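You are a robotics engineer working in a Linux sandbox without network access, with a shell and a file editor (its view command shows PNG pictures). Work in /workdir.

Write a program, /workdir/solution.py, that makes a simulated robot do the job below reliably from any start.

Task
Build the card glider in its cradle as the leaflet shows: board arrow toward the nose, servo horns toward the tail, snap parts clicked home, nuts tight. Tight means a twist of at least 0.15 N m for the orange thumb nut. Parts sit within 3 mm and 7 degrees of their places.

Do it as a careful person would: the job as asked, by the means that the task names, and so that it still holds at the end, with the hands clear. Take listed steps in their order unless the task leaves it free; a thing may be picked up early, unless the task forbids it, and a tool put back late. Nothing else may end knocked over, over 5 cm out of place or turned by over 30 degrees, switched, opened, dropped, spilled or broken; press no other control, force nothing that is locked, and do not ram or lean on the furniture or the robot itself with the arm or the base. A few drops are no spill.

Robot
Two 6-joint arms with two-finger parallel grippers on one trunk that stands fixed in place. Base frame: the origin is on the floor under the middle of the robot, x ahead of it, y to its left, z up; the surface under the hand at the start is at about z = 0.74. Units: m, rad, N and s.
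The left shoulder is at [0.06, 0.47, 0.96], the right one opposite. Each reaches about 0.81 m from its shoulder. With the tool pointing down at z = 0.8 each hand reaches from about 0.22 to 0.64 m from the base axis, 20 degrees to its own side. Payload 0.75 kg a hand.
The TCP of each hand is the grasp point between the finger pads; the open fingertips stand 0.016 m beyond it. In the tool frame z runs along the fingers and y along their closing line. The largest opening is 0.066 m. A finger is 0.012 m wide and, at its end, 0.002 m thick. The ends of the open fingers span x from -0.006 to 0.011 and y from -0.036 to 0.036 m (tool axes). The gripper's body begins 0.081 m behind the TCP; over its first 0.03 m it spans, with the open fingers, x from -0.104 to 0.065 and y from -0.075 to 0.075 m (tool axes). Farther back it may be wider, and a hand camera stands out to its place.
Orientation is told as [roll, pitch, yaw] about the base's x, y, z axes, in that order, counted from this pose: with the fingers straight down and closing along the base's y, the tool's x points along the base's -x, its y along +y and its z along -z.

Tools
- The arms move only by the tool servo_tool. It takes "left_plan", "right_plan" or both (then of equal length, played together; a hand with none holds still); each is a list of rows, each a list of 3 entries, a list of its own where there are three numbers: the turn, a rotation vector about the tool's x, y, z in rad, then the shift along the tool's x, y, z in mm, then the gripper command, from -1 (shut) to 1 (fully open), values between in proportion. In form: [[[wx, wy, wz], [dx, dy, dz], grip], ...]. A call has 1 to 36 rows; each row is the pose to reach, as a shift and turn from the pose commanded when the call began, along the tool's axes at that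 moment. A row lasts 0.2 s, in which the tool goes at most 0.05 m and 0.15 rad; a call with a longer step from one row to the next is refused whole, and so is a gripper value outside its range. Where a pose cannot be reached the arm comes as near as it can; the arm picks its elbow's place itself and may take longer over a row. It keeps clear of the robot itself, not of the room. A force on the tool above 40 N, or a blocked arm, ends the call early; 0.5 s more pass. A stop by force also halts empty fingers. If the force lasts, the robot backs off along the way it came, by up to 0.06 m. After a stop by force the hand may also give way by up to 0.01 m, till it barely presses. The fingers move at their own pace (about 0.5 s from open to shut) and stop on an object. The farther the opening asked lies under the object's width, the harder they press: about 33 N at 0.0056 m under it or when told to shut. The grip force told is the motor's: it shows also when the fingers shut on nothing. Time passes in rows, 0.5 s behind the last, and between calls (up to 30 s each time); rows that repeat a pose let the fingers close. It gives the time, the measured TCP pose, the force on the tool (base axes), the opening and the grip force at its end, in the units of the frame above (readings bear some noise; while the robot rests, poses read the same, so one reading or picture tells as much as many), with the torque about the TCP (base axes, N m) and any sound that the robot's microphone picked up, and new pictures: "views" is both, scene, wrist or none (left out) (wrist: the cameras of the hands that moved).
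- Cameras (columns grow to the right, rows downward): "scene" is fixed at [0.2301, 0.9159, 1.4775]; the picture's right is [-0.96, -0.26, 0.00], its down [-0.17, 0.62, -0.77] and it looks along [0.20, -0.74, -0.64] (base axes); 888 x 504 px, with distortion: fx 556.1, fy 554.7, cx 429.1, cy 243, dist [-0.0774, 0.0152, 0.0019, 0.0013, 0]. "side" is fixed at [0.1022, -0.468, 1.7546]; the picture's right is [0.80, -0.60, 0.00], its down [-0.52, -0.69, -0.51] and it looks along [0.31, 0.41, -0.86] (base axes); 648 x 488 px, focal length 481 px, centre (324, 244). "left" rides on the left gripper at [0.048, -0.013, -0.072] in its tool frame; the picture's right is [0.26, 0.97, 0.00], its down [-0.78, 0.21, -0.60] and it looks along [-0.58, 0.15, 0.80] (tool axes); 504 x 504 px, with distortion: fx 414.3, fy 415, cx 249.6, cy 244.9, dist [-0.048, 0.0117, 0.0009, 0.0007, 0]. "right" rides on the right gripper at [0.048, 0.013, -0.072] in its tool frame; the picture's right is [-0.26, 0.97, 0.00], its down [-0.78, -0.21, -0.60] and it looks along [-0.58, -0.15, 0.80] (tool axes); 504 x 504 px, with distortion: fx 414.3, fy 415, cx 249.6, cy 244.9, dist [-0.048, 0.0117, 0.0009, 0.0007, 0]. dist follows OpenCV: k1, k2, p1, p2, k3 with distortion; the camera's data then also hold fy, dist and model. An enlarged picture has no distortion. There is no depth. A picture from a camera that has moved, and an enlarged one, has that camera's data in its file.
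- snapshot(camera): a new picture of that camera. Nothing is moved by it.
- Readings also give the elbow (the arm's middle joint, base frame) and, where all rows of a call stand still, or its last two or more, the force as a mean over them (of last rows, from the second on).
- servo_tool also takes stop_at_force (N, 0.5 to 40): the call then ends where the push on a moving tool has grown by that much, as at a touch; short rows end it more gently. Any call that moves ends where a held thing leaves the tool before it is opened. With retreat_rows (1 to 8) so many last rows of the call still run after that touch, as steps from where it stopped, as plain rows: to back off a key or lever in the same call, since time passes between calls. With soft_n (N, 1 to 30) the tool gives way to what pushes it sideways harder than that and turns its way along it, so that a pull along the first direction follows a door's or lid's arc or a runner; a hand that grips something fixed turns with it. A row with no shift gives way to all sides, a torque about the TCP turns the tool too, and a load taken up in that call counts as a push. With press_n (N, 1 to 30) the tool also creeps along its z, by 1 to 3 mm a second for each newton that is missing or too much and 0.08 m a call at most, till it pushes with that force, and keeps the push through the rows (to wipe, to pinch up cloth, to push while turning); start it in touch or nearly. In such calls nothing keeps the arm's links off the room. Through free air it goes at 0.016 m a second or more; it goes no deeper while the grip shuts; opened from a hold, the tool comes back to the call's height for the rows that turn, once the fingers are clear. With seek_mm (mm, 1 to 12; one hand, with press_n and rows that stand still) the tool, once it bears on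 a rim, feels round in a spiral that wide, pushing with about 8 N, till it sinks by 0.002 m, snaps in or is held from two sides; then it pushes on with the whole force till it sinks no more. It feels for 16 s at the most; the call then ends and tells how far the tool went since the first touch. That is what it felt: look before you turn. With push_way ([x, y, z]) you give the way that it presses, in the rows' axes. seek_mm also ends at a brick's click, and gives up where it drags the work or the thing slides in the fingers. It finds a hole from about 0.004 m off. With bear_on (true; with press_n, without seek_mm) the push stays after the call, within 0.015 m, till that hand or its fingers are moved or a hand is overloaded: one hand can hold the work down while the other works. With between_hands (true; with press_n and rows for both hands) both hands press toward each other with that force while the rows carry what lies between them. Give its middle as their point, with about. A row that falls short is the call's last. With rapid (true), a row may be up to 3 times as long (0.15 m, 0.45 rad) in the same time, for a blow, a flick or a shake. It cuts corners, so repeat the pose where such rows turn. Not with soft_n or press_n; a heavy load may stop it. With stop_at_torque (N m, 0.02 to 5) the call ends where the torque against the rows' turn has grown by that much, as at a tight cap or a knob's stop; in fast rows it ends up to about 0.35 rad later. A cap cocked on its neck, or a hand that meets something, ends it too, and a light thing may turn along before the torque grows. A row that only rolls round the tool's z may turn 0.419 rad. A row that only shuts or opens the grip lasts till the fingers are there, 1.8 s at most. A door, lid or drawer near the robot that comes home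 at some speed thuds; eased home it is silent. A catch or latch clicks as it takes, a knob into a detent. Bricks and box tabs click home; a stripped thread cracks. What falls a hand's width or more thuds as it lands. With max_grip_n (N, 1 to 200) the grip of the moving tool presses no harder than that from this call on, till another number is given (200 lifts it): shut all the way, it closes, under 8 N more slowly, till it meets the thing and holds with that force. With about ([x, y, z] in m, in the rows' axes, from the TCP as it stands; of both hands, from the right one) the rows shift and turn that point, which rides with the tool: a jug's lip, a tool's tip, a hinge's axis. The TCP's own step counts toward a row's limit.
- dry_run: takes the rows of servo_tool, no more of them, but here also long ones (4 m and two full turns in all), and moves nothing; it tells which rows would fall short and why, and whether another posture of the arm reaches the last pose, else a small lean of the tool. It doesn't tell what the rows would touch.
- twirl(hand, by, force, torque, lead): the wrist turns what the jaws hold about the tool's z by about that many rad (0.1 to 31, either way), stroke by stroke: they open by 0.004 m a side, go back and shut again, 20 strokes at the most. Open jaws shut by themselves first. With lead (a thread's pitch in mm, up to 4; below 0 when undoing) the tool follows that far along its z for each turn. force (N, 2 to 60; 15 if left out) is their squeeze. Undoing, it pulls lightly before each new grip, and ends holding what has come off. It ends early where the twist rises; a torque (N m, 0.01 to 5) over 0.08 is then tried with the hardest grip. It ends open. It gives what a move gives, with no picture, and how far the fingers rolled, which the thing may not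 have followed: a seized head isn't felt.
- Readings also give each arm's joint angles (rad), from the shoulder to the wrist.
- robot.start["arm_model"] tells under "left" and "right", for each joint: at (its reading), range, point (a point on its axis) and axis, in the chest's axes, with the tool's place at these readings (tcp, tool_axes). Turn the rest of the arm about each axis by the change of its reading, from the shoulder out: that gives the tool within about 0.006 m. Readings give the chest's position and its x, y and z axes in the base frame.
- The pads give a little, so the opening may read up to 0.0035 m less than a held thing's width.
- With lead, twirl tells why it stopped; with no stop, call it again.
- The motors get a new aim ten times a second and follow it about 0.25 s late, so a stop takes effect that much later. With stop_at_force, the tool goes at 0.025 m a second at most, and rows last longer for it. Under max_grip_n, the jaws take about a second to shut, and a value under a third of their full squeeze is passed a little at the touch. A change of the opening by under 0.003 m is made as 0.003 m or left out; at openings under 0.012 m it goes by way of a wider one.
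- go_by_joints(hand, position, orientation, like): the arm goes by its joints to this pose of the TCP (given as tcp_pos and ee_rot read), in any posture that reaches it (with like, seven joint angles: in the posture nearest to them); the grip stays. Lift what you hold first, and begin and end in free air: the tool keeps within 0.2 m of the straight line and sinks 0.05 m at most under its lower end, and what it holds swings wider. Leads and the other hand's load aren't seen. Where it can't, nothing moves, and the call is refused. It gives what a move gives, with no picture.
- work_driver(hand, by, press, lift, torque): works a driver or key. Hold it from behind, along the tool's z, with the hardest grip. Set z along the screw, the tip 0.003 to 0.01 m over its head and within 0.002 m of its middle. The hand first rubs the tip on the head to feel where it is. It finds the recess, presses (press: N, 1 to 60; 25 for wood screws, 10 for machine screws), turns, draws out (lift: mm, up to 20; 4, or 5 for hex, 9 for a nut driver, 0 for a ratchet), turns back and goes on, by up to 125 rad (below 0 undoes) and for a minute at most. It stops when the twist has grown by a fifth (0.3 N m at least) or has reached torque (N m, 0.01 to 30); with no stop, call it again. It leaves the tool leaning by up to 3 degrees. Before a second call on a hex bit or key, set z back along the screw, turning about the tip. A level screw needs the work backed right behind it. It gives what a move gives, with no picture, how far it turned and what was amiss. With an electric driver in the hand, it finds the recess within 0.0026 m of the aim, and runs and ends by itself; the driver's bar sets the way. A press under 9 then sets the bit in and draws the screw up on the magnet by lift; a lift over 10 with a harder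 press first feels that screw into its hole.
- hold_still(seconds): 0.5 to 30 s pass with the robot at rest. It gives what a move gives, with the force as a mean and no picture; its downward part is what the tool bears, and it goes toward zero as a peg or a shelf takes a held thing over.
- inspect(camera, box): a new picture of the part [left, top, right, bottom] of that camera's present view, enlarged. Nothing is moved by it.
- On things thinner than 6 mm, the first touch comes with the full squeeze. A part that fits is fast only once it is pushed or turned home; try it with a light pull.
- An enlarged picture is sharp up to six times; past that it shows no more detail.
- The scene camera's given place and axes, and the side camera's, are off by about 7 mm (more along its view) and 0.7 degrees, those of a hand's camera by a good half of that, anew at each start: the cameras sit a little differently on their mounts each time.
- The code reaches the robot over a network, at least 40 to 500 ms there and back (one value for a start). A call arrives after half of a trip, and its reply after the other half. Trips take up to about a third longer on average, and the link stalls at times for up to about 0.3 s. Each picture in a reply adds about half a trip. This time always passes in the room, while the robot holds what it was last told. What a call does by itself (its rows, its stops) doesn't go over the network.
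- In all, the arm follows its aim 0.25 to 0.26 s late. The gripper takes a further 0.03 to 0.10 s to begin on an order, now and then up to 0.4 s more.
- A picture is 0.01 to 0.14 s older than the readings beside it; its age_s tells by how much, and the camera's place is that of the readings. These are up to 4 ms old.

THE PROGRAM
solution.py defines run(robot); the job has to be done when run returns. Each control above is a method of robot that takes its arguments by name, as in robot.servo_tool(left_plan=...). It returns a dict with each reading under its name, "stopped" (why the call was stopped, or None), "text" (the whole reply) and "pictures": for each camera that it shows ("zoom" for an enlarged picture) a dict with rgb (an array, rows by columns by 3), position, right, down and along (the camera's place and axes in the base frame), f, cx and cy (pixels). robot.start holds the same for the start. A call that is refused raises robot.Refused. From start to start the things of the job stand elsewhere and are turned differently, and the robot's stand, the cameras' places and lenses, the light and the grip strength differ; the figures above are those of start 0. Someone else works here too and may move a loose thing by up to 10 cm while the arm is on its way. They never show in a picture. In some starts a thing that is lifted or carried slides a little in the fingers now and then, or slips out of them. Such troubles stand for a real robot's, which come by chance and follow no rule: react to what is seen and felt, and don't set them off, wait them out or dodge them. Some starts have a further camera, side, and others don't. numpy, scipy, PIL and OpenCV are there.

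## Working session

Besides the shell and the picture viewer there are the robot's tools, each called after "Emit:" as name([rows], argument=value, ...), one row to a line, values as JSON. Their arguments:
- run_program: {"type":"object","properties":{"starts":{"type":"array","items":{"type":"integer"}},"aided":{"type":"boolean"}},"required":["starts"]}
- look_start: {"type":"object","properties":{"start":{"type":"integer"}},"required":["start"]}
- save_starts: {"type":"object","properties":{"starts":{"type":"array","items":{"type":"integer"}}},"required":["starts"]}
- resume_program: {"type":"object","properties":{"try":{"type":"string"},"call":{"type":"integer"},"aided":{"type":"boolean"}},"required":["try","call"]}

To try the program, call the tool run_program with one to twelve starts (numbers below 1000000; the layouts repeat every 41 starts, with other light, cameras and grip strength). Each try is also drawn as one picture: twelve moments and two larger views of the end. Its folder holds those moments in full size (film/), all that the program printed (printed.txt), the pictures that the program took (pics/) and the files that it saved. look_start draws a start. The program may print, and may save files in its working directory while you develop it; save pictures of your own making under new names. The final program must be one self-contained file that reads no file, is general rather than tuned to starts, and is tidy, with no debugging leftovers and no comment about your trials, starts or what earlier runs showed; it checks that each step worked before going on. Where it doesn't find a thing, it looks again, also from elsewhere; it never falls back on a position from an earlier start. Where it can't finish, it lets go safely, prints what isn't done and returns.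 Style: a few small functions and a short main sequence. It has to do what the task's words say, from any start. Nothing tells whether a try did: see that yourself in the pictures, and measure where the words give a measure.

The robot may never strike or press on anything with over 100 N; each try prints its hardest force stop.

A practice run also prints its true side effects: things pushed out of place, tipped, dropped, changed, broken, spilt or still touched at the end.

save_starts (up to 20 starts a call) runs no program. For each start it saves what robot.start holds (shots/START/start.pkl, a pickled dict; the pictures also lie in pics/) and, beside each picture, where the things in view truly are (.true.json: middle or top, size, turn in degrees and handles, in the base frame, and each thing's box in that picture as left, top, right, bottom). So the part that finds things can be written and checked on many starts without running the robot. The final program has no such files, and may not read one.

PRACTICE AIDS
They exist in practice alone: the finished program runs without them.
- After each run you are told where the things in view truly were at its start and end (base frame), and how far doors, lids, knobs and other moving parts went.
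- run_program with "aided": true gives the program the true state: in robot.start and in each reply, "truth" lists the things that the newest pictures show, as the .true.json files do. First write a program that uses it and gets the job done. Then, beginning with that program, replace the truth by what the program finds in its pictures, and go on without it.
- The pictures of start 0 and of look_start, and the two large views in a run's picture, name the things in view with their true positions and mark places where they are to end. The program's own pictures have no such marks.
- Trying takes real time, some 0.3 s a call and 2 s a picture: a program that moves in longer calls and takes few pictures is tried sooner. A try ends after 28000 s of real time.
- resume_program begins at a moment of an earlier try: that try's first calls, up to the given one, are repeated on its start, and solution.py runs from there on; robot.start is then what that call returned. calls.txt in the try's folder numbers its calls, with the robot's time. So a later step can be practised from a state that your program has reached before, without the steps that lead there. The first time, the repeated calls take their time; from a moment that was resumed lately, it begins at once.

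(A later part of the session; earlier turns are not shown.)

```bash
cd /workdir; wc -l src/*; cat src/04_see.py
```

```text
   71 src/01_math.py
  184 src/02_shape.py
  113 src/03_kit.py
  192 src/04_see.py
  240 src/05_arm.py
  224 src/06_bench.py
  119 src/07_move.py
  228 src/08_plan.py
  282 src/09_work.py
   97 src/10_nut.py
  133 src/11_main.py
 1883 total
# ---------------------------------------------------------------- fitting shapes to pictures


def pixel_grid(low, high, step):
    return np.stack(np.meshgrid(*(np.arange(a, b + 1, step) for a, b in zip(low, high))), -1)


class Picture:
    """A hand camera's picture; `where` is the camera's pose and `hand` are the fingers before it."""

    def __init__(self, data, arm):
        self.smooth = cv2.GaussianBlur(np.asarray(data['rgb'], np.float32), (0, 0), 0.7)
        self.size = np.array(self.smooth.shape[1::-1])
        self.focal = np.array([data['f'], data.get('fy', data['f'])])
        self.centre = np.array([data['cx'], data['cy']])
        self.dist = np.array(data.get('dist', np.zeros(5)), float)
        self.arm, self.joints, self.fingers = arm, arm.joints, Shape(black=mirrored(*finger(arm.opening)))
        self.locate()

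    def locate(self):
        self.tool, self.where = self.arm.tool_at(self.joints), self.arm.camera_at(self.joints)
        self.eye, self.hand = self.where[:3, 3], [(self.fingers, self.tool)]

    def bend(self, flat):
        k1, k2, p1, p2, _ = self.dist
        square = np.minimum(flat ** 2 @ (1, 1), 2.5)[..., None]
        return flat * (1 + k1 * square + k2 * square ** 2 + 2 * (flat @ (p2, p1))[..., None]) + square * (p2, p1)

    def pixels(self, points):
        local = carry(inv(self.where), points)
        return self.bend(local[..., :2] / np.maximum(local[..., 2:], 1)) * self.focal + self.centre

    def rays(self, pixels):
        flat = seen = (np.asarray(pixels, float) - self.centre) / self.focal
        for _ in range(3):
            flat = flat + seen - self.bend(flat)
        return unit(np.insert(flat, 2, 1, axis=-1)) @ self.where[:3, :3].T

    def on_level(self, pixels, z):
        rays = self.rays(pixels)
        return self.eye + rays * (z - self.eye[2]) / np.minimum(rays[..., 2:], -0.01)

    def shows(self, pixels):
        return ((pixels > 3) & (pixels < self.size - 4)).all(-1)

    def expected(self, things):
        """For each pixel, the distance and the colour number of the nearest of these things."""
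        grid = pixel_grid((2, 2), self.size - 1, 4)
        return [cv2.resize(np.float32(values).reshape(grid.shape[:2]), tuple(self.size), interpolation=cv2.INTER_NEAREST)
                for values in trace(things, self.eye, self.rays(grid.reshape(-1, 2)))[:2]]

    def depths(self, things):
        """How far the view is free of these things in and close to each pixel."""
        return np.pad(cv2.erode(self.expected(things)[0], np.ones((9, 9)))[1:-1, 1:-1], 1)

    @cached_property
    def likeness(self):
        """For each colour, how surely each pixel has it rather than the table's or a better fitting one."""
        red, green, blue = np.moveaxis(np.log(self.smooth + 6), 2, 0)
        light, warm, cool = (red + green + blue) / 3, red - green, blue - green
        tint = np.dstack([light, warm, cool])
        table = (warm + cool < -0.25) & (warm < -0.08) & (cool < 0.03) & (light > 3.7)
        if table.mean() > 0.2 or self.arm.table_tint is None:
            self.arm.table_tint = np.median(tint[table], axis=0)
        tint -= self.arm.table_tint
        density = np.array([np.exp(-0.5 * (tint - middle) ** 2 @ spread ** -2) / spread.prod()
                            for middle, spread in zip(np.float32(TINT), np.float32(TINT_SPREAD))])
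        rival = np.array([density[1:].max(0) / 4] + [density[0] + density.max(0) / 8] * (len(TINT) - 1))
        return density / (density + rival + 0.5)


def match(picture, shape, where, reach, depths):
    """Slides the shape over the picture by up to `reach` mm: how well its colours agree at best, and where."""
    middle = carry(where, shape.middle)
    distance = norm(middle - picture.eye)
    scale = picture.focal[0] / distance
    step = max(1, int(scale * shape.radius / 18))
    most = min(int(reach * scale / step), 20) * step
    outline = np.clip(picture.pixels(carry(where, shape.corners)), -150, picture.size + 150).astype(int)
    low, high = outline.min(0) - 3 * step, outline.max(0) + 3 * step
    grid, field = pixel_grid(low, high, step), pixel_grid(low - most, high + most, step).astype(np.float32)
    colour = trace([(shape, where)], picture.eye, picture.rays(grid.reshape(-1, 2)))[1].reshape(grid.shape[:2])
    near = (cv2.dilate(np.uint8(colour > 0), np.ones((5, 5))) > 0) & (colour != COLOUR['hole'])
    if not near.any():
        return 0.0, where
    free, agreement, weights, shown = cv2.remap(depths, field, None, cv2.INTER_NEAREST), 0, 0, 0
    for tint in np.unique(colour[near]):
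        members, seen = np.float32(near & (colour == tint)), np.float32(free > distance if tint else free >= FAR)
        agreed = cv2.remap(picture.likeness[tint], field, None, cv2.INTER_NEAREST) * seen
        agreed, counted = (cv2.matchTemplate(values, members, cv2.TM_CCORR) for values in (agreed, seen))
        weight = np.sqrt(members.sum())
        agreement += weight * np.log((np.maximum(agreed, 0) + 0.3) / (counted + 1))
        weights, shown = weights + weight, shown + counted
    score = np.exp(agreement / weights) * np.minimum(shown / near.sum() / 0.6, 1)
    lag = np.array(np.unravel_index(score.argmax(), score.shape))[::-1] * step - most
    return float(score.max()), pose(picture.on_level(picture.pixels(middle) + lag, middle[2]) - middle) @ where


def matches(picture, shape, guesses, reach, depths):
    """The match for each guessed pose, best first."""
    return sorted((match(picture, shape, where, reach, depths) for where in guesses), key=lambda found: -found[0])


class Edges:
    """The visible edge points of a shape in a picture, and the edges that the picture has across each of them."""

    def __init__(self, picture, shape, where, others, span):
        self.picture, self.span, eye = picture, span, picture.eye
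        scale = norm(carry(where, shape.middle) - eye) / picture.focal[0]
        edge, fraction = shape.edge_samples(carry(inv(where), eye), min(5 * scale, shape.radius / 12))
        start, end = shape.corners[shape.edges[edge, 0]], shape.corners[shape.edges[edge, 1]]
        local = start + fraction[:, None] * (end - start)
        inside = picture.shows(picture.pixels(carry(where, local)))
        local, along = local[inside], (end - start)[inside] @ where[:3, :3].T
        points = carry(where, local)
        across = unit(np.cross(points - eye, along))
        (far_a, colour_a, normal_a), (far_b, colour_b, normal_b) = (
            trace([(shape, where), *others], eye, unit(points + side * across - eye)) for side in (0.04, -0.04))
        differ = (colour_a != colour_b) | (abs(far_a - far_b) > 2) | ((normal_a * normal_b).sum(1) < 0.9)
        keep = differ & (np.minimum(far_a, far_b) > norm(points - eye, axis=1) - 0.6)
        self.local, self.at = local[keep], picture.pixels(points[keep])
        self.across = unit(picture.pixels(points[keep] + 0.1 * across[keep]) - self.at)
        self.contrast = LOG_RGB[colour_a[keep]] - LOG_RGB[colour_b[keep]]
        self.slopes = np.stack([self.offsets(where @ nudge(step)) for step in np.eye(6) * 1e-4], 1) * 1e4

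    def offsets(self, where):
        return ((self.picture.pixels(carry(where, self.local)) - self.at) * self.across).sum(1)

    def response(self):
        line = self.at[:, None] + np.arange(-self.span - 1, self.span + 2)[None, :, None] * self.across[:, None]
        along = self.across[:, None, ::-1] * (1, -1)
        profile = sum(cv2.remap(self.picture.smooth, (line + side * along).astype(np.float32), None,
                                cv2.INTER_LINEAR, borderMode=cv2.BORDER_REPLICATE) for side in (-1.5, 0, 1.5)) / 3
        change = profile[:, 2:] - profile[:, :-2]
        level = np.sqrt(profile[:, self.span + 1].mean(-1, keepdims=True) + 30)
        expected = (change * unit(self.contrast)[:, None]).sum(-1)
        distinct = norm(self.contrast, axis=1, keepdims=True) > 1.0
        return np.where(distinct, np.maximum(expected, 0), norm(change, axis=-1)) / level

    def peaks(self):
        """Offsets and weights (0 to 1) of the strongest edges across each point."""
        response = self.response()
        left, middle, right = response[:, :-2], response[:, 1:-1], response[:, 2:]
        weight = np.where((middle > left) & (middle >= right), middle ** 2 / (middle ** 2 + 1.0), 0)
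        fine = 0.5 * (left - right) / np.minimum(left - 2 * middle + right, -1e-6)
        offset = np.arange(1 - self.span, self.span, dtype=np.float32) + np.clip(fine, -0.5, 0.5)
        best = np.argsort(-weight, axis=1)[:, :6]
        return (np.take_along_axis(np.float32(values), best, 1) for values in (offset, weight))


def best_nudge(edges, middle, spread):
    """The nudge that lays most edge points on found edges, with its score and information matrix."""
    (offset, weight), slopes, span, stiffness = edges.peaks(), edges.slopes, edges.span, inv(spread)
    guesses = np.zeros((1, 6))
    if span > 6:
        drawn = np.random.default_rng(0).normal(size=(1500, 6)) @ np.linalg.cholesky(spread).T + middle
        lags = np.arange(-span, span + 1)
        table = (weight[..., None] * np.exp(-0.5 * ((offset[..., None] - lags) / (span / 7)) ** 2)).max(1)
        index = np.clip(np.rint(drawn @ slopes.T).astype(int) + span, 0, 2 * span)
        guesses = np.vstack([guesses, drawn[np.argsort(-table[np.arange(len(table)), index].sum(1))[:24]]])
    for width in np.geomspace(max(span / 6, 1.0), 0.7, 7):
        pull = weight * np.exp(np.float32(-0.5 / width ** 2) * (offset - np.float32(guesses @ slopes.T)[..., None]) ** 2)
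        aim, pull = offset[np.arange(len(offset)), pull.argmax(2)], pull.max(2)
        weighted = slopes.T * pull[:, None] / (1.5 * width) ** 2
        information = weighted @ slopes
        guesses = np.linalg.solve(information + stiffness,
                                  weighted @ aim[..., None] + (stiffness @ middle)[:, None])[..., 0]
    away = guesses - middle
    best = np.argmax(pull.sum(1) - ((away @ stiffness) * away).sum(1))
    return guesses[best], pull[best].mean(), information[best]


class Fit:
    """The pose of a shape, near a guess, that agrees best with the edges in a picture."""

    def __init__(self, picture, shape, guess, spread, others, spans=(14, 7, 4)):
        self.where = guess
        for span in spans:
            edges = Edges(picture, shape, self.where, others, span)
            self.count = len(edges.at)
            if self.count < 15:
                self.score = 0.0
                return
            step, self.score, information = best_nudge(edges, gap(self.where, guess), spread)
            self.where = self.where @ nudge(step)
        self.spread = inv(information + inv(doubt(50, 30)))


def best_fit(fits):
    return max(fits, key=lambda fit: fit.score)
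```

```bash
cd /workdir; cat src/05_arm.py
```

```text
# ---------------------------------------------------------------- the arms

UPPER_ARM, FOREARM, HAND, ELBOW_OFFSET = 305.9, 300.0, 199.7, 0.1974
DOWN = spin(y=np.pi)
JOINT_LOW = np.array([-2.6, -1.6, 0.65, -1.7, 0.35, -2.95])
JOINT_HIGH = np.array([2.6, 1.205, 2.85, 1.7, 2.1, 2.95])
# How far (rad) friction keeps each joint behind its aim, and how far the weight of each link bends it.
FRICTION = np.array([2.5, 14, 6, 3, 3, 3]) / 1000
SAG = np.array([[0, 20, 0, 0, 0, 0], [0, 5, 9.5, 0, 0, 0], [0, 0, 3, 0, 3, 0]]) / 1000
STIFFNESS = np.array([75, 265, 227, 30, 100, 10]) * 1000.0
# Spread of an arm's errors: joint offsets, sag under gravity, and the seat of its camera.
ARM_ERRORS = np.r_[np.array([1.5, 1, 1, 3.5, 1.5, 3.5, 0.4, 0.4, 0.5, 0.5]) * DEG, 2.5, 2.5, 5, np.full(3, 0.4 * DEG)]


def forward(shoulder, joints):
    heading, lift, elbow, twist, pitch, roll = joints
    return (pose(shoulder) @ spin(z=heading) @ spin(y=lift + ELBOW_OFFSET) @ shift(z=UPPER_ARM)
            @ spin(y=elbow - ELBOW_OFFSET) @ spin(z=twist) @ shift(z=FOREARM) @ spin(y=pitch)
            @ spin(z=roll) @ shift(z=HAND))


def inverse(shoulder, tools):
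    """Joint angles (elbow up, wrist bent down) for tool poses; a far pose leaves the elbow straight."""
    x, y, z = (tools[..., :3, 3] - HAND * tools[..., :3, 2] - shoulder).T
    heading = np.arctan2(y, x)
    bend = np.arccos(np.minimum((x * x + y * y + z * z - UPPER_ARM ** 2 - FOREARM ** 2) / (2 * UPPER_ARM * FOREARM), 1))
    lean = np.arctan2(np.hypot(x, y), z) - np.arctan2(FOREARM * np.sin(bend), UPPER_ARM + FOREARM * np.cos(bend))
    a, b, c = (tools[..., row, :3].T for row in range(3))
    a, b = np.cos(heading) * a + np.sin(heading) * b, np.cos(heading) * b - np.sin(heading) * a
    a, c = np.cos(lean + bend) * a - np.sin(lean + bend) * c, np.sin(lean + bend) * a + np.cos(lean + bend) * c
    return np.array([heading, lean - ELBOW_OFFSET, bend + ELBOW_OFFSET, np.arctan2(b[2], a[2]),
                     np.arctan2(np.hypot(a[2], b[2]), c[2]), np.arctan2(c[1], -c[0])]).T


def leverage(joints):
    """How far upper arm, forearm and hand stand out sideways, as shares of their lengths."""
    _, lift, elbow, _, pitch, _ = joints.T
    return np.sin([lift + ELBOW_OFFSET, lift + elbow, lift + elbow + pitch])


def idle_aim(joints):
    """The aims at which the motors just bear the arm's weight at these angles."""
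    return joints - leverage(joints) @ SAG


class Calibration:
    """A Kalman filter over the cradle's place (x, y, heading) and the errors of both arms."""

    def __init__(self):
        self.state = np.r_[450.0, 0.0, -np.pi / 2, np.zeros(2 * len(ARM_ERRORS))]
        self.spread = np.diag(np.r_[80, 80, 5 * DEG, ARM_ERRORS, ARM_ERRORS] ** 2)

    def cradle(self):
        return shift(*self.state[:2], TABLE_Z) @ spin(z=self.state[2])

    def slopes(self, predict):
        """How the pose that predict() gives moves with each number of the state."""
        state, here, columns = self.state, predict(), []
        for self.state in state + np.eye(len(state)) * 1e-4:
            columns.append(gap(here, predict()) * 1e4)
        self.state = state
        return np.array(columns).T

    def doubt(self, predict):
        slopes = self.slopes(predict)
        return slopes @ self.spread @ slopes.T

    def learn(self, predict, measured, spread):
        """Takes in a measurement of the pose that predict() gives, unless it is far from believable."""
        before = self.state
        for _ in range(3):
            slopes = self.slopes(predict)
            surprise = gap(predict(), measured) + slopes @ (self.state - before)
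            weight = inv(slopes @ self.spread @ slopes.T + spread)
            gain = self.spread @ slopes.T @ weight
            self.state = before + gain @ surprise
        if surprise @ weight @ surprise > 60:
            self.state = before
            return False
        self.spread = self.spread - gain @ slopes @ self.spread
        self.spread = (self.spread + self.spread.T) / 2
        return True


class Arm:
    """One arm. `joints` are as read, `aim` as commanded; poses of the tool are true ones."""

    def __init__(self, robot, side, calibration):
        self.robot, self.side, self.calibration = robot, side, calibration
        self.sign = 1 if side == 'left' else -1
        self.shoulder = np.array([60.0, 470.0 * self.sign, 960.0])
        self.errors = np.arange(len(ARM_ERRORS)) + 3 + len(ARM_ERRORS) * (side == 'right')
        self.read(robot.start)
        camera = robot.start['pictures'][side]
        axes = Rotation.from_matrix(np.array([camera['right'], camera['down'], camera['along']]).T).as_matrix()
        self.seat = inv(forward(self.shoulder, self.joints)) @ pose(1000 * np.array(camera['position']), axes)
        self.held, self.held_width, self.grasp, self.in_hand = None, 0.0, None, None
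        self.grip, self.table_tint, self.tried = WIDEST, None, []
        self.parked, self.snapped, self.halted = False, False, False
        self.resync()

    def read(self, reply):
        axes = Rotation.from_euler('xyz', reply[self.side + '_ee_rot']).as_matrix()
        self.joints = inverse(self.shoulder, pose(1000 * np.array(reply[self.side + '_tcp_pos']), axes) @ DOWN)
        self.opening, self.lift = 1000 * reply[self.side + '_gripper_width'], reply[self.side + '_force'][2]
        self.torque, self.posture = np.array(reply[self.side + '_ft_torque']), reply[self.side + '_joint angles']
        return reply

    def offsets(self, joints):
        errors, (upper, fore, hand) = self.calibration.state[self.errors], leverage(joints)
        sag = np.array([errors[6] * upper + errors[7] * fore, errors[8] * fore, errors[9] * hand])
        return errors[:6] + sag.T @ np.eye(6)[[1, 2, 4]]

    def tool_at(self, joints):
        return forward(self.shoulder, joints + self.offsets(joints))

    def mount(self):
        return self.seat @ nudge(self.calibration.state[self.errors][10:])

    def camera_at(self, joints):
        return self.tool_at(joints) @ self.mount()

    @property
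    def tool(self):
        return self.tool_at(self.joints)

    def joints_for(self, tool):
        joints = inverse(self.shoulder, tool)
        return joints - self.offsets(joints - self.offsets(joints))

    def strain(self, tools):
        """How awkward poses are for the arm: 0 if easy, infinite if out of its range."""
        joints = self.joints_for(tools)
        slack = np.minimum(joints - JOINT_LOW, JOINT_HIGH - joints)
        strain = 3 * (np.maximum(1 - slack / (0.3, 0.2, 0.45, 0.6, 0.3, 0.3), 0) ** 2).sum(-1)
        return np.where(slack.min(-1) < 0, np.inf, strain)

    def play(self, aims, views='none', **options):
        """One call of the servo through these joint aims."""
        start = forward(self.shoulder, self.aim)
        steps = [gap(start, forward(self.shoulder, aim)) for aim in aims]
        rows = [[step[3:].tolist(), step[:3].tolist(), float(2 * self.grip / WIDEST - 1)] for step in steps]
        reply = self.read(self.robot.servo_tool(**{self.side + '_plan': rows}, views=views, **options))
        self.aim, self.halted = aims[-1], bool(reply['stopped']) or 'as far as the arm can' in reply['text']
        self.snapped |= any(line.startswith('heard') and 'snap' in line for line in reply['text'].splitlines())
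        if self.halted:
            self.resync()
        if self.held and self.opening < self.held_width - 4:
            kind, self.held, self.held_width = self.held.kind, self.held if self.opening > 2 else None, self.opening
            raise Trouble(f'the {kind} slipped in the fingers')
        return reply

    def follow(self, path, pace=1.0):
        """Goes through the joint angles of `path`, aiming ahead of each joint that moves."""
        aims, last = [self.aim], self.joints
        for joints in path:
            moving, lead = abs(joints - last) > 0.0005, np.sign(joints - last) * FRICTION
            start = np.where(moving, idle_aim(last) + lead, aims[-1])
            if norm(joints - last) < 0.15 and norm(start - aims[-1]) > 0.002:
                aims += self.between(aims[-1], start, 1.0)
            aims += self.between(aims[-1], np.where(moving, idle_aim(joints) + lead, start), pace)
            last = joints
        for first in range(1, len(aims), 18):
            self.play(aims[first:first + 18] + aims[-1:] * (first + 18 >= len(aims)))
            if self.halted:
                raise Trouble(f'the {self.side} arm was stopped on its way')

    def between(self, start, end, pace):
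        """Joint aims from start to end in steps that one row may take."""
        count = 1
        while True:
            aims = np.linspace(start, end, count + 1)
            poses = [forward(self.shoulder, aim) for aim in aims]
            worst = max(max(norm(step[:3]) / 46, norm(step[3:]) / 0.14) for step in map(gap, poses, poses[1:])) / pace
            if worst <= 1:
                return list(aims[1:])
            count = max(count + 1, int(count * worst))

    def line(self, goal):
        """Joint angles along the straight way to a tool pose."""
        start = self.tool
        step = gap(start, goal)
        count = int(max(norm(step[:3]) / 25, norm(step[3:]) / 0.1)) + 1
        return [self.joints_for(start @ nudge(step * (i + 1) / count)) for i in range(count)]

    def slopes(self, point):
        """How a point of the tool shifts and how the tool turns with each joint, in the room's axes."""
        here = self.tool
        return np.array([apart(here, self.tool_at(self.joints + step), point) for step in np.eye(6) * 1e-5]).T * 1e5

    def step_for(self, wanted, point):
        """A small joint step: down by the shoulder, sideways by waist and wrist, which stick least."""
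        slopes, step = self.slopes(point), np.zeros(6)
        step[1] = wanted[2] / slopes[2, 1]
        weights, free = np.array([1, 1, 0, 30, 30, 50]), [0, 3, 4, 5]
        rows = slopes[:, free] * weights[:, None]
        step[free] = np.linalg.solve(rows.T @ rows + np.diag(np.array([100, 5, 5, 5]) ** 2),
                                     rows.T @ ((wanted - slopes @ step) * weights))
        return step

    def move(self, aim, pace=0.15, rests=3):
        return self.play(self.between(self.aim, aim, pace) + [aim] * rests)

    def trim(self, goal, point, sink=0.0):
        """Halves the sideways miss of a point of the tool, and lowers it by `sink`."""
        wanted = apart(self.tool, goal, point) / 2
        wanted[2] = -sink
        return self.move(self.aim + self.step_for(wanted, point))

    def press(self, point, force):
        """Bears down with a point of the tool, with about this many newtons, and in no other way."""
        return self.move(idle_aim(self.joints) - self.slopes(point)[2] * (force + 4) / STIFFNESS)

    def wiggle(self, size):
        """Circles with the wrist, ever wider up to `size` rad and back, and rocks about the tool's axis."""
        phase = np.arange(1, 33)[:, None] * np.pi / 4
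        width = 0.004 + size * np.minimum(phase / (6 * np.pi), 1)
        wrist = np.hstack([np.cos(phase), np.sin(phase), np.sin(0.6 * phase)]) * width
        return self.play([*(self.aim + np.pad(wrist, ((0, 0), (3, 0)))), self.aim, self.aim])

    def relax(self):
        """Takes all push off the joints."""
        return self.move(idle_aim(self.joints), 0.4, 1)

    def resync(self):
        """Commands the arm to stay where it is, so that its aim is known again."""
        self.aim = idle_aim(self.joints)
        wanted = forward(self.shoulder, self.aim) @ inv(DOWN)
        self.read(self.robot.go_by_joints(
            hand=self.side, position=(wanted[:3, 3] / 1000).tolist(), like=list(self.posture),
            orientation=Rotation.from_matrix(wanted[:3, :3]).as_euler('xyz').tolist()))

    def set_grip(self, opening, **options):
        self.grip = min(opening, WIDEST)
        return self.play([self.aim] * 2, **options)

    def look(self):
        return Picture(self.play([self.aim], views='wrist')['pictures'][self.side], self)
```

```bash
cd /workdir; cat src/06_bench.py; cat tmp/t31.py; cat tmp/t23.py
```

```text
# ---------------------------------------------------------------- what lies on the bench

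# For each kind: how many there are, the colour that gives it away, and the rolls at which it usually lies.
KINDS = {
    'receiver': (1, 'red', (0,)), 'battery': (1, 'blue', (0,)), 'nose': (1, 'orange', (0,)),
    'fin': (1, 'orange', (97.4, -97.4, 0)), 'nut': (2, 'orange', (0,)), 'boom': (1, 'white', (0, 90, -90)),
    'left wing': (1, 'white', (0,)), 'right wing': (1, 'white', (0,)), 'tailplane': (1, 'white', (0,)),
    'board': (1, 'white', (0,)), 'servo': (4, 'white', (0,)), 'hatch': (1, 'black', (0,))}
SYMMETRY = {'receiver': 2, 'battery': 2, 'hatch': 2, 'nut': 18}
TABLE_AREA = np.array([(190, -580), (850, 700)])
SURE = 0.65


def twins(kind, where):
    """The poses that a part cannot be told apart in."""
    count = SYMMETRY.get(kind, 1)
    return [where @ spin(z=2 * np.pi * i / count) for i in range(count)]


def lying(shape, place, yaw, rest=np.eye(4), floor=TABLE_Z):
    """The pose of a shape on a level floor, with its centre of mass over `place`."""
    where = spin(z=yaw) @ rest @ shift(*-shape.balance)
    return shift(*place[:2], floor - carry(where, shape.corners)[:, 2].min()) @ where


def usual_rests(kind):
    return [spin(x=roll * DEG) for roll in KINDS[kind][2]]


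@lru_cache(None)
def all_rests(kind):
    """The turns at which a part lies firmly on a table."""
    shape, rests = SHAPES[kind], usual_rests(kind)
    tips = [spin(z=heading * DEG) @ spin(x=12 * DEG) @ spin(z=-heading * DEG) for heading in range(0, 360, 45)]
    for down in np.unique(ConvexHull(shape.corners).equations[:, :3].round(4), axis=0):
        rest = spin(*unit(np.cross(down, (0, 0, -1)) + (1e-6, 0, 0)) * np.arccos(-down[2]))
        if (all(twin[2, :3] @ other[2, :3] < 0.96 for twin in twins(kind, rest) for other in rests)
                and all(shape.poise(tip @ rest) > shape.poise(rest) for tip in tips)):
            rests.append(rest)
    return rests


def level_doubt(shape, where, mm, degrees):
    """A spread along and about the room's axes, through the shape's middle."""
    return doubt(mm, degrees, pose(shape.middle, where[:3, :3].T))


class Part:
    def __init__(self, kind, where, score=1.0):
        self.kind, self.shape, self.where, self.score = kind, SHAPES[kind], where, score

    @property
    def middle(self):
        return carry(self.where, self.shape.middle)


class Bench:
    """The arms and all that is known to be on the table; fitted parts are kept in the cradle's frame."""

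    def __init__(self, robot):
        self.robot, self.calibration = robot, Calibration()
        self.arms = [Arm(robot, side, self.calibration) for side in ('left', 'right')]
        self.loose, self.fitted, self.leaflet, self.cradle_found = [], [], None, False

    @property
    def cradle(self):
        return self.calibration.cradle()

    def fixtures(self):
        return ([(PLATFORM, np.eye(4))] + [(HULL, self.cradle), (STAND, self.cradle)] * self.cradle_found
                + [(LEAFLET, self.leaflet)] * (self.leaflet is not None))

    def missing(self):
        """The kinds of which not all parts are accounted for."""
        known = [part.kind for part in self.loose + self.fitted + [arm.held for arm in self.arms] if part]
        return [kind for kind in KINDS if known.count(kind) < KINDS[kind][0]]

    def things(self, *but):
        return (self.fixtures() + [(part.shape, self.cradle @ part.where) for part in self.fitted if part not in but]
                + [(part.shape, part.where) for part in self.loose if part not in but])

    def around(self, picture, *but):
        """All that may hide something in this picture, but for the parts or shapes named."""
        arm = picture.arm
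        held = [(arm.held.shape, picture.tool @ arm.in_hand)] if arm.held and arm.held not in but else []
        return picture.hand + held + [thing for thing in self.things(*but) if thing[0] not in but]


def sight_fingers(picture):
    """Learns from the open fingers how the camera sits on the hand."""
    arm = picture.arm
    spread = arm.calibration.doubt(lambda: inv(arm.mount()))
    fit = Fit(picture, picture.fingers, picture.tool, spread, [], (50, 16, 6))
    log('fingers', arm.side, fit.score, fit.count, gap(picture.tool, fit.where))  #D
    seen = inv(picture.where) @ fit.where
    return fit.score > 0.45 and arm.calibration.learn(lambda: inv(arm.mount()), seen, fit.spread + doubt(0.25, 0.2))


def sight_cradle(bench, picture):
    """Finds the cradle in a picture and learns from it; gives its pose as this picture has it, or None."""
    def predict():
        return inv(picture.arm.camera_at(picture.joints)) @ bench.cradle

    spread = bench.calibration.doubt(predict) + doubt(1.0, 0.3)
    others = bench.around(picture, HULL, STAND, SHAPES['hatch'])
    if np.trace(spread[:3, :3]) < 6 ** 2:
        fit = Fit(picture, CRADLE, bench.cradle, spread, others, (20, 8, 4))
    else:
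        guesses = [bench.cradle @ spin(z=yaw * DEG) for yaw in range(-12, 13, 4)]
        fit = best_fit(Fit(picture, CRADLE, where, doubt((6, 6, 12), 2.5), others, (30, 12, 6, 4))
                       for _, where in matches(picture, CRADLE, guesses, 200, picture.depths(picture.hand))[:4])
    seen = inv(picture.where) @ fit.where
    log('cradle', picture.arm.side, fit.score, fit.count, gap(bench.cradle, fit.where), 'prior', np.sqrt(np.trace(spread[:3, :3])))  #D
    show(picture, [(CRADLE, fit.where)], others, 'cradle')  #D
    if fit.score < 0.48 or fit.count < 60:
        log('  cradle not taken')  #D
        return None
    bench.cradle_found |= bench.calibration.learn(predict, seen, fit.spread + doubt(0.6, 0.15))
    picture.locate()
    return picture.where @ seen


def sight_leaflet(bench, picture):
    others = bench.around(picture, LEAFLET)
    guesses = [shift(640, 60, TABLE_Z) @ spin(z=yaw * DEG) for yaw in range(-15, 16, 5)]
    fit = best_fit(Fit(picture, LEAFLET, where, doubt((12, 12, 1), (0.3, 0.3, 3)), others, (30, 12, 5))
                   for _, where in matches(picture, LEAFLET, guesses, 200, picture.depths(picture.hand))[:3])
    log('leaflet', fit.score, fit.count, gap(np.eye(4), fit.where))  #D
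    show(picture, [(LEAFLET, fit.where)], others, 'leaflet')  #D
    if fit.score > 0.6:
        bench.leaflet = fit.where


@lru_cache(None)
def key_patch(kind):
    """The middle of what has the kind's telling colour, and about the area that it shows."""
    corners = np.vstack(SHAPES[kind].by_colour[KINDS[kind][1]])
    return (corners.min(0) + corners.max(0)) / 2, ConvexHull(corners).area / 4


def blobs(picture, colour, clear):
    """The patches of a colour over the table: their middles in the picture and their areas in square mm."""
    _, _, stats, middles = cv2.connectedComponentsWithStats(np.uint8((picture.likeness[COLOUR[colour]] > 0.5) & clear))
    for middle, pixels in zip(middles[1:], stats[1:, cv2.CC_STAT_AREA]):
        place = picture.on_level(middle, TABLE_Z + 10)
        if pixels > 15 and (TABLE_AREA[0] < place[:2]).all() and (place[:2] < TABLE_AREA[1]).all():
            yield middle, pixels * (norm(place - picture.eye) / picture.focal[0]) ** 2


def lyings(kind, rests, step=20):
    """The poses of a part on the table, over the origin, for these rests and every `step` degrees of yaw."""
    return [lying(SHAPES[kind], (0, 0), yaw * DEG, rest) for rest in rests
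            for yaw in range(0, 360 // SYMMETRY.get(kind, 1) if abs(rest[2, 2]) > 0.9 else 360, step)]


def poses_at(picture, kind, rests, point, pixel, rise=0.0):
    """The ways in which a part may lie, `rise` above the table, with one of its points at this pixel."""
    for where in lyings(kind, rests):
        place = carry(where, point)
        yield pose(picture.on_level(pixel, place[2] + rise) - place) @ where


def best_part(picture, kind, guesses, others, depths, reach=8, lean=1):
    """The part that the most promising of these guessed poses turn out to show; it may lean by `lean` degrees."""
    shape, parts = SHAPES[kind], []
    found = matches(picture, shape, guesses, reach, depths)
    for score, where in found[:3]:
        if score > max(0.3, 0.8 * found[0][0]):
            fit = Fit(picture, shape, where, level_doubt(shape, where, (3, 3, 1.5 + lean / 2), (lean, lean, 7)), others)
            parts.append(Part(kind, fit.where, np.sqrt(fit.score * match(picture, shape, fit.where, 0, depths)[0])))
    return surest(parts + [Part(kind, np.eye(4), 0.0)])


def surest(parts):
    return max(parts, key=lambda part: part.score)


def sight_parts(bench, picture):
    """Adds the loose parts that a picture shows lying as usual."""
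    for colour in ('red', 'blue', 'orange', 'white', 'black'):
        sure = [part for part in bench.loose if part.score > SURE]
        others = bench.around(picture, *(part for part in bench.loose if part not in sure))
        depths = picture.depths(others)
        for pixel, area in blobs(picture, colour, depths >= FAR):
            kinds = [kind for kind in KINDS if KINDS[kind][1] == colour and 0.25 < area / key_patch(kind)[1] < 2.5
                     and sum(part.kind == kind for part in sure + bench.fitted) < KINDS[kind][0]]
            parts = [best_part(picture, kind, poses_at(picture, kind, usual_rests(kind), key_patch(kind)[0], pixel), others, depths)
                     for kind in kinds]
            log('  blob', colour, pixel, area, [(part.kind, round(float(part.score), 2)) for part in parts]) if parts else None  #D
            if parts:
                take_in(bench, surest(parts))
    show(picture, [(part.shape, part.where) for part in bench.loose], picture.hand + bench.fixtures(), 'parts')  #D


def sight_strays(bench, picture):
    """Adds missing parts that a picture shows lying any way up, also on top of other things."""
    others = bench.around(picture)
    (distances, colours), depths = picture.expected(others), picture.depths(others)
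    for kind in bench.missing():
        shape, colour = SHAPES[kind], KINDS[kind][1]
        alike = [COLOUR[name] for name in ('white', 'paper', 'silver')] if colour == 'white' else COLOUR[colour]
        unexplained = cv2.dilate(np.uint8(np.isin(colours, alike)), np.ones((9, 9))) == 0
        for pixel, area in blobs(picture, colour, unexplained):
            if 0.15 < area / key_patch(kind)[1] < 3:
                distance = distances[int(pixel[1]), int(pixel[0])]
                rise = max(0, picture.eye[2] + distance * picture.rays(pixel)[2] - TABLE_Z)
                part = surest(best_part(picture, kind, poses_at(picture, kind, all_rests(kind), key_patch(kind)[0], pixel, floor),
                                        others, depths, 15, 8) for floor in {0, rise * (rise < 80)})
                log('  stray', kind, pixel, area, rise, part.score)  #D
                take_in(bench, part)
    show(picture, [(part.shape, part.where) for part in bench.loose], picture.hand + bench.fixtures(), 'strays')  #D


def take_in(bench, new):
    """Keeps a sighted part, unless a surer one lies in its place."""
    rivals = [part for part in bench.loose if clearance([(part.shape, part.where)], carry(new.where, new.shape.points)).min() < -2
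              or norm(part.middle - new.middle) < 12]
    if new.score > max([0.5] + [part.score for part in rivals]):
        bench.loose = [part for part in bench.loose if part not in rivals] + [new]
        kin = sorted((part for part in bench.loose if part.kind == new.kind), key=lambda part: -part.score)
        spare = kin[KINDS[new.kind][0] - sum(part.kind == new.kind for part in bench.fitted):]
        bench.loose = [part for part in bench.loose if part not in spare]


from env import *
DEV['save']=False
def cases():
    for f in sorted(glob.glob('/workdir/runs/02[34]_start*/log.txt')):
        for l in open(f):
            if ' fingers left' in l or ' fingers right' in l:
                b,p=load_pic(f[:-7]+'rec/%s.pkl'%l.split()[1]); yield f.split('/')[3],b,p
for name,b,p in cases():
    arm=p.arm; spread=arm.calibration.doubt(lambda: inv(arm.mount())); t=time.time()
    one=Fit(p,p.fingers,p.tool,spread,[],(50,16,6))
    rng=np.random.default_rng(1); fits=[Fit(p,p.fingers,p.tool@nudge(d),spread,[],(50,16,6)) for d in rng.multivariate_normal(np.zeros(6),spread,12)]
    best=best_fit(fits+[one]); near=sum(norm(carry(f.where,(0,0,0))-carry(best.where,(0,0,0)))<1.2 for f in fits)
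    other=[f.score for f in fits if norm(carry(f.where,(0,0,0))-carry(best.where,(0,0,0)))>2]
    print(name,arm.side,'one %.2f best %.2f near %d other %.2f'%(one.score,best.score,near,max(other+[0])),fmt(gap(one.where,best.where)),'%.1fs'%(time.time()-t),flush=True)
from env import *
import re
DEV['shows']=False
runs=sys.argv[1].split(','); only=sys.argv[2].split(',') if len(sys.argv)>2 else None
for run in runs:
    lines=open(f'/workdir/runs/{run}/log.txt').read().splitlines()
    for i,l in enumerate(lines):
        if ' leaning ' in l or ' closely ' in l:
            p=l.split()[1]; m=re.search(r'(?:again|closely) ([a-z ]+?) \d',l if 'closely' in l else lines[i-1]); kind=m.group(1)
            if only and kind not in only: continue
            b,pic=load_pic(f'/workdir/runs/{run}/rec/{p}.pkl')
            part=min((q for q in b.loose if q.kind==kind),key=lambda q: norm(pic.pixels(q.middle)-(250,170)))
            t=time.time(); print(run,end=' '); f=sight_closely(b,pic,part); 
            if time.time()-t>6: print('   slow %.1f'%(time.time()-t))
```

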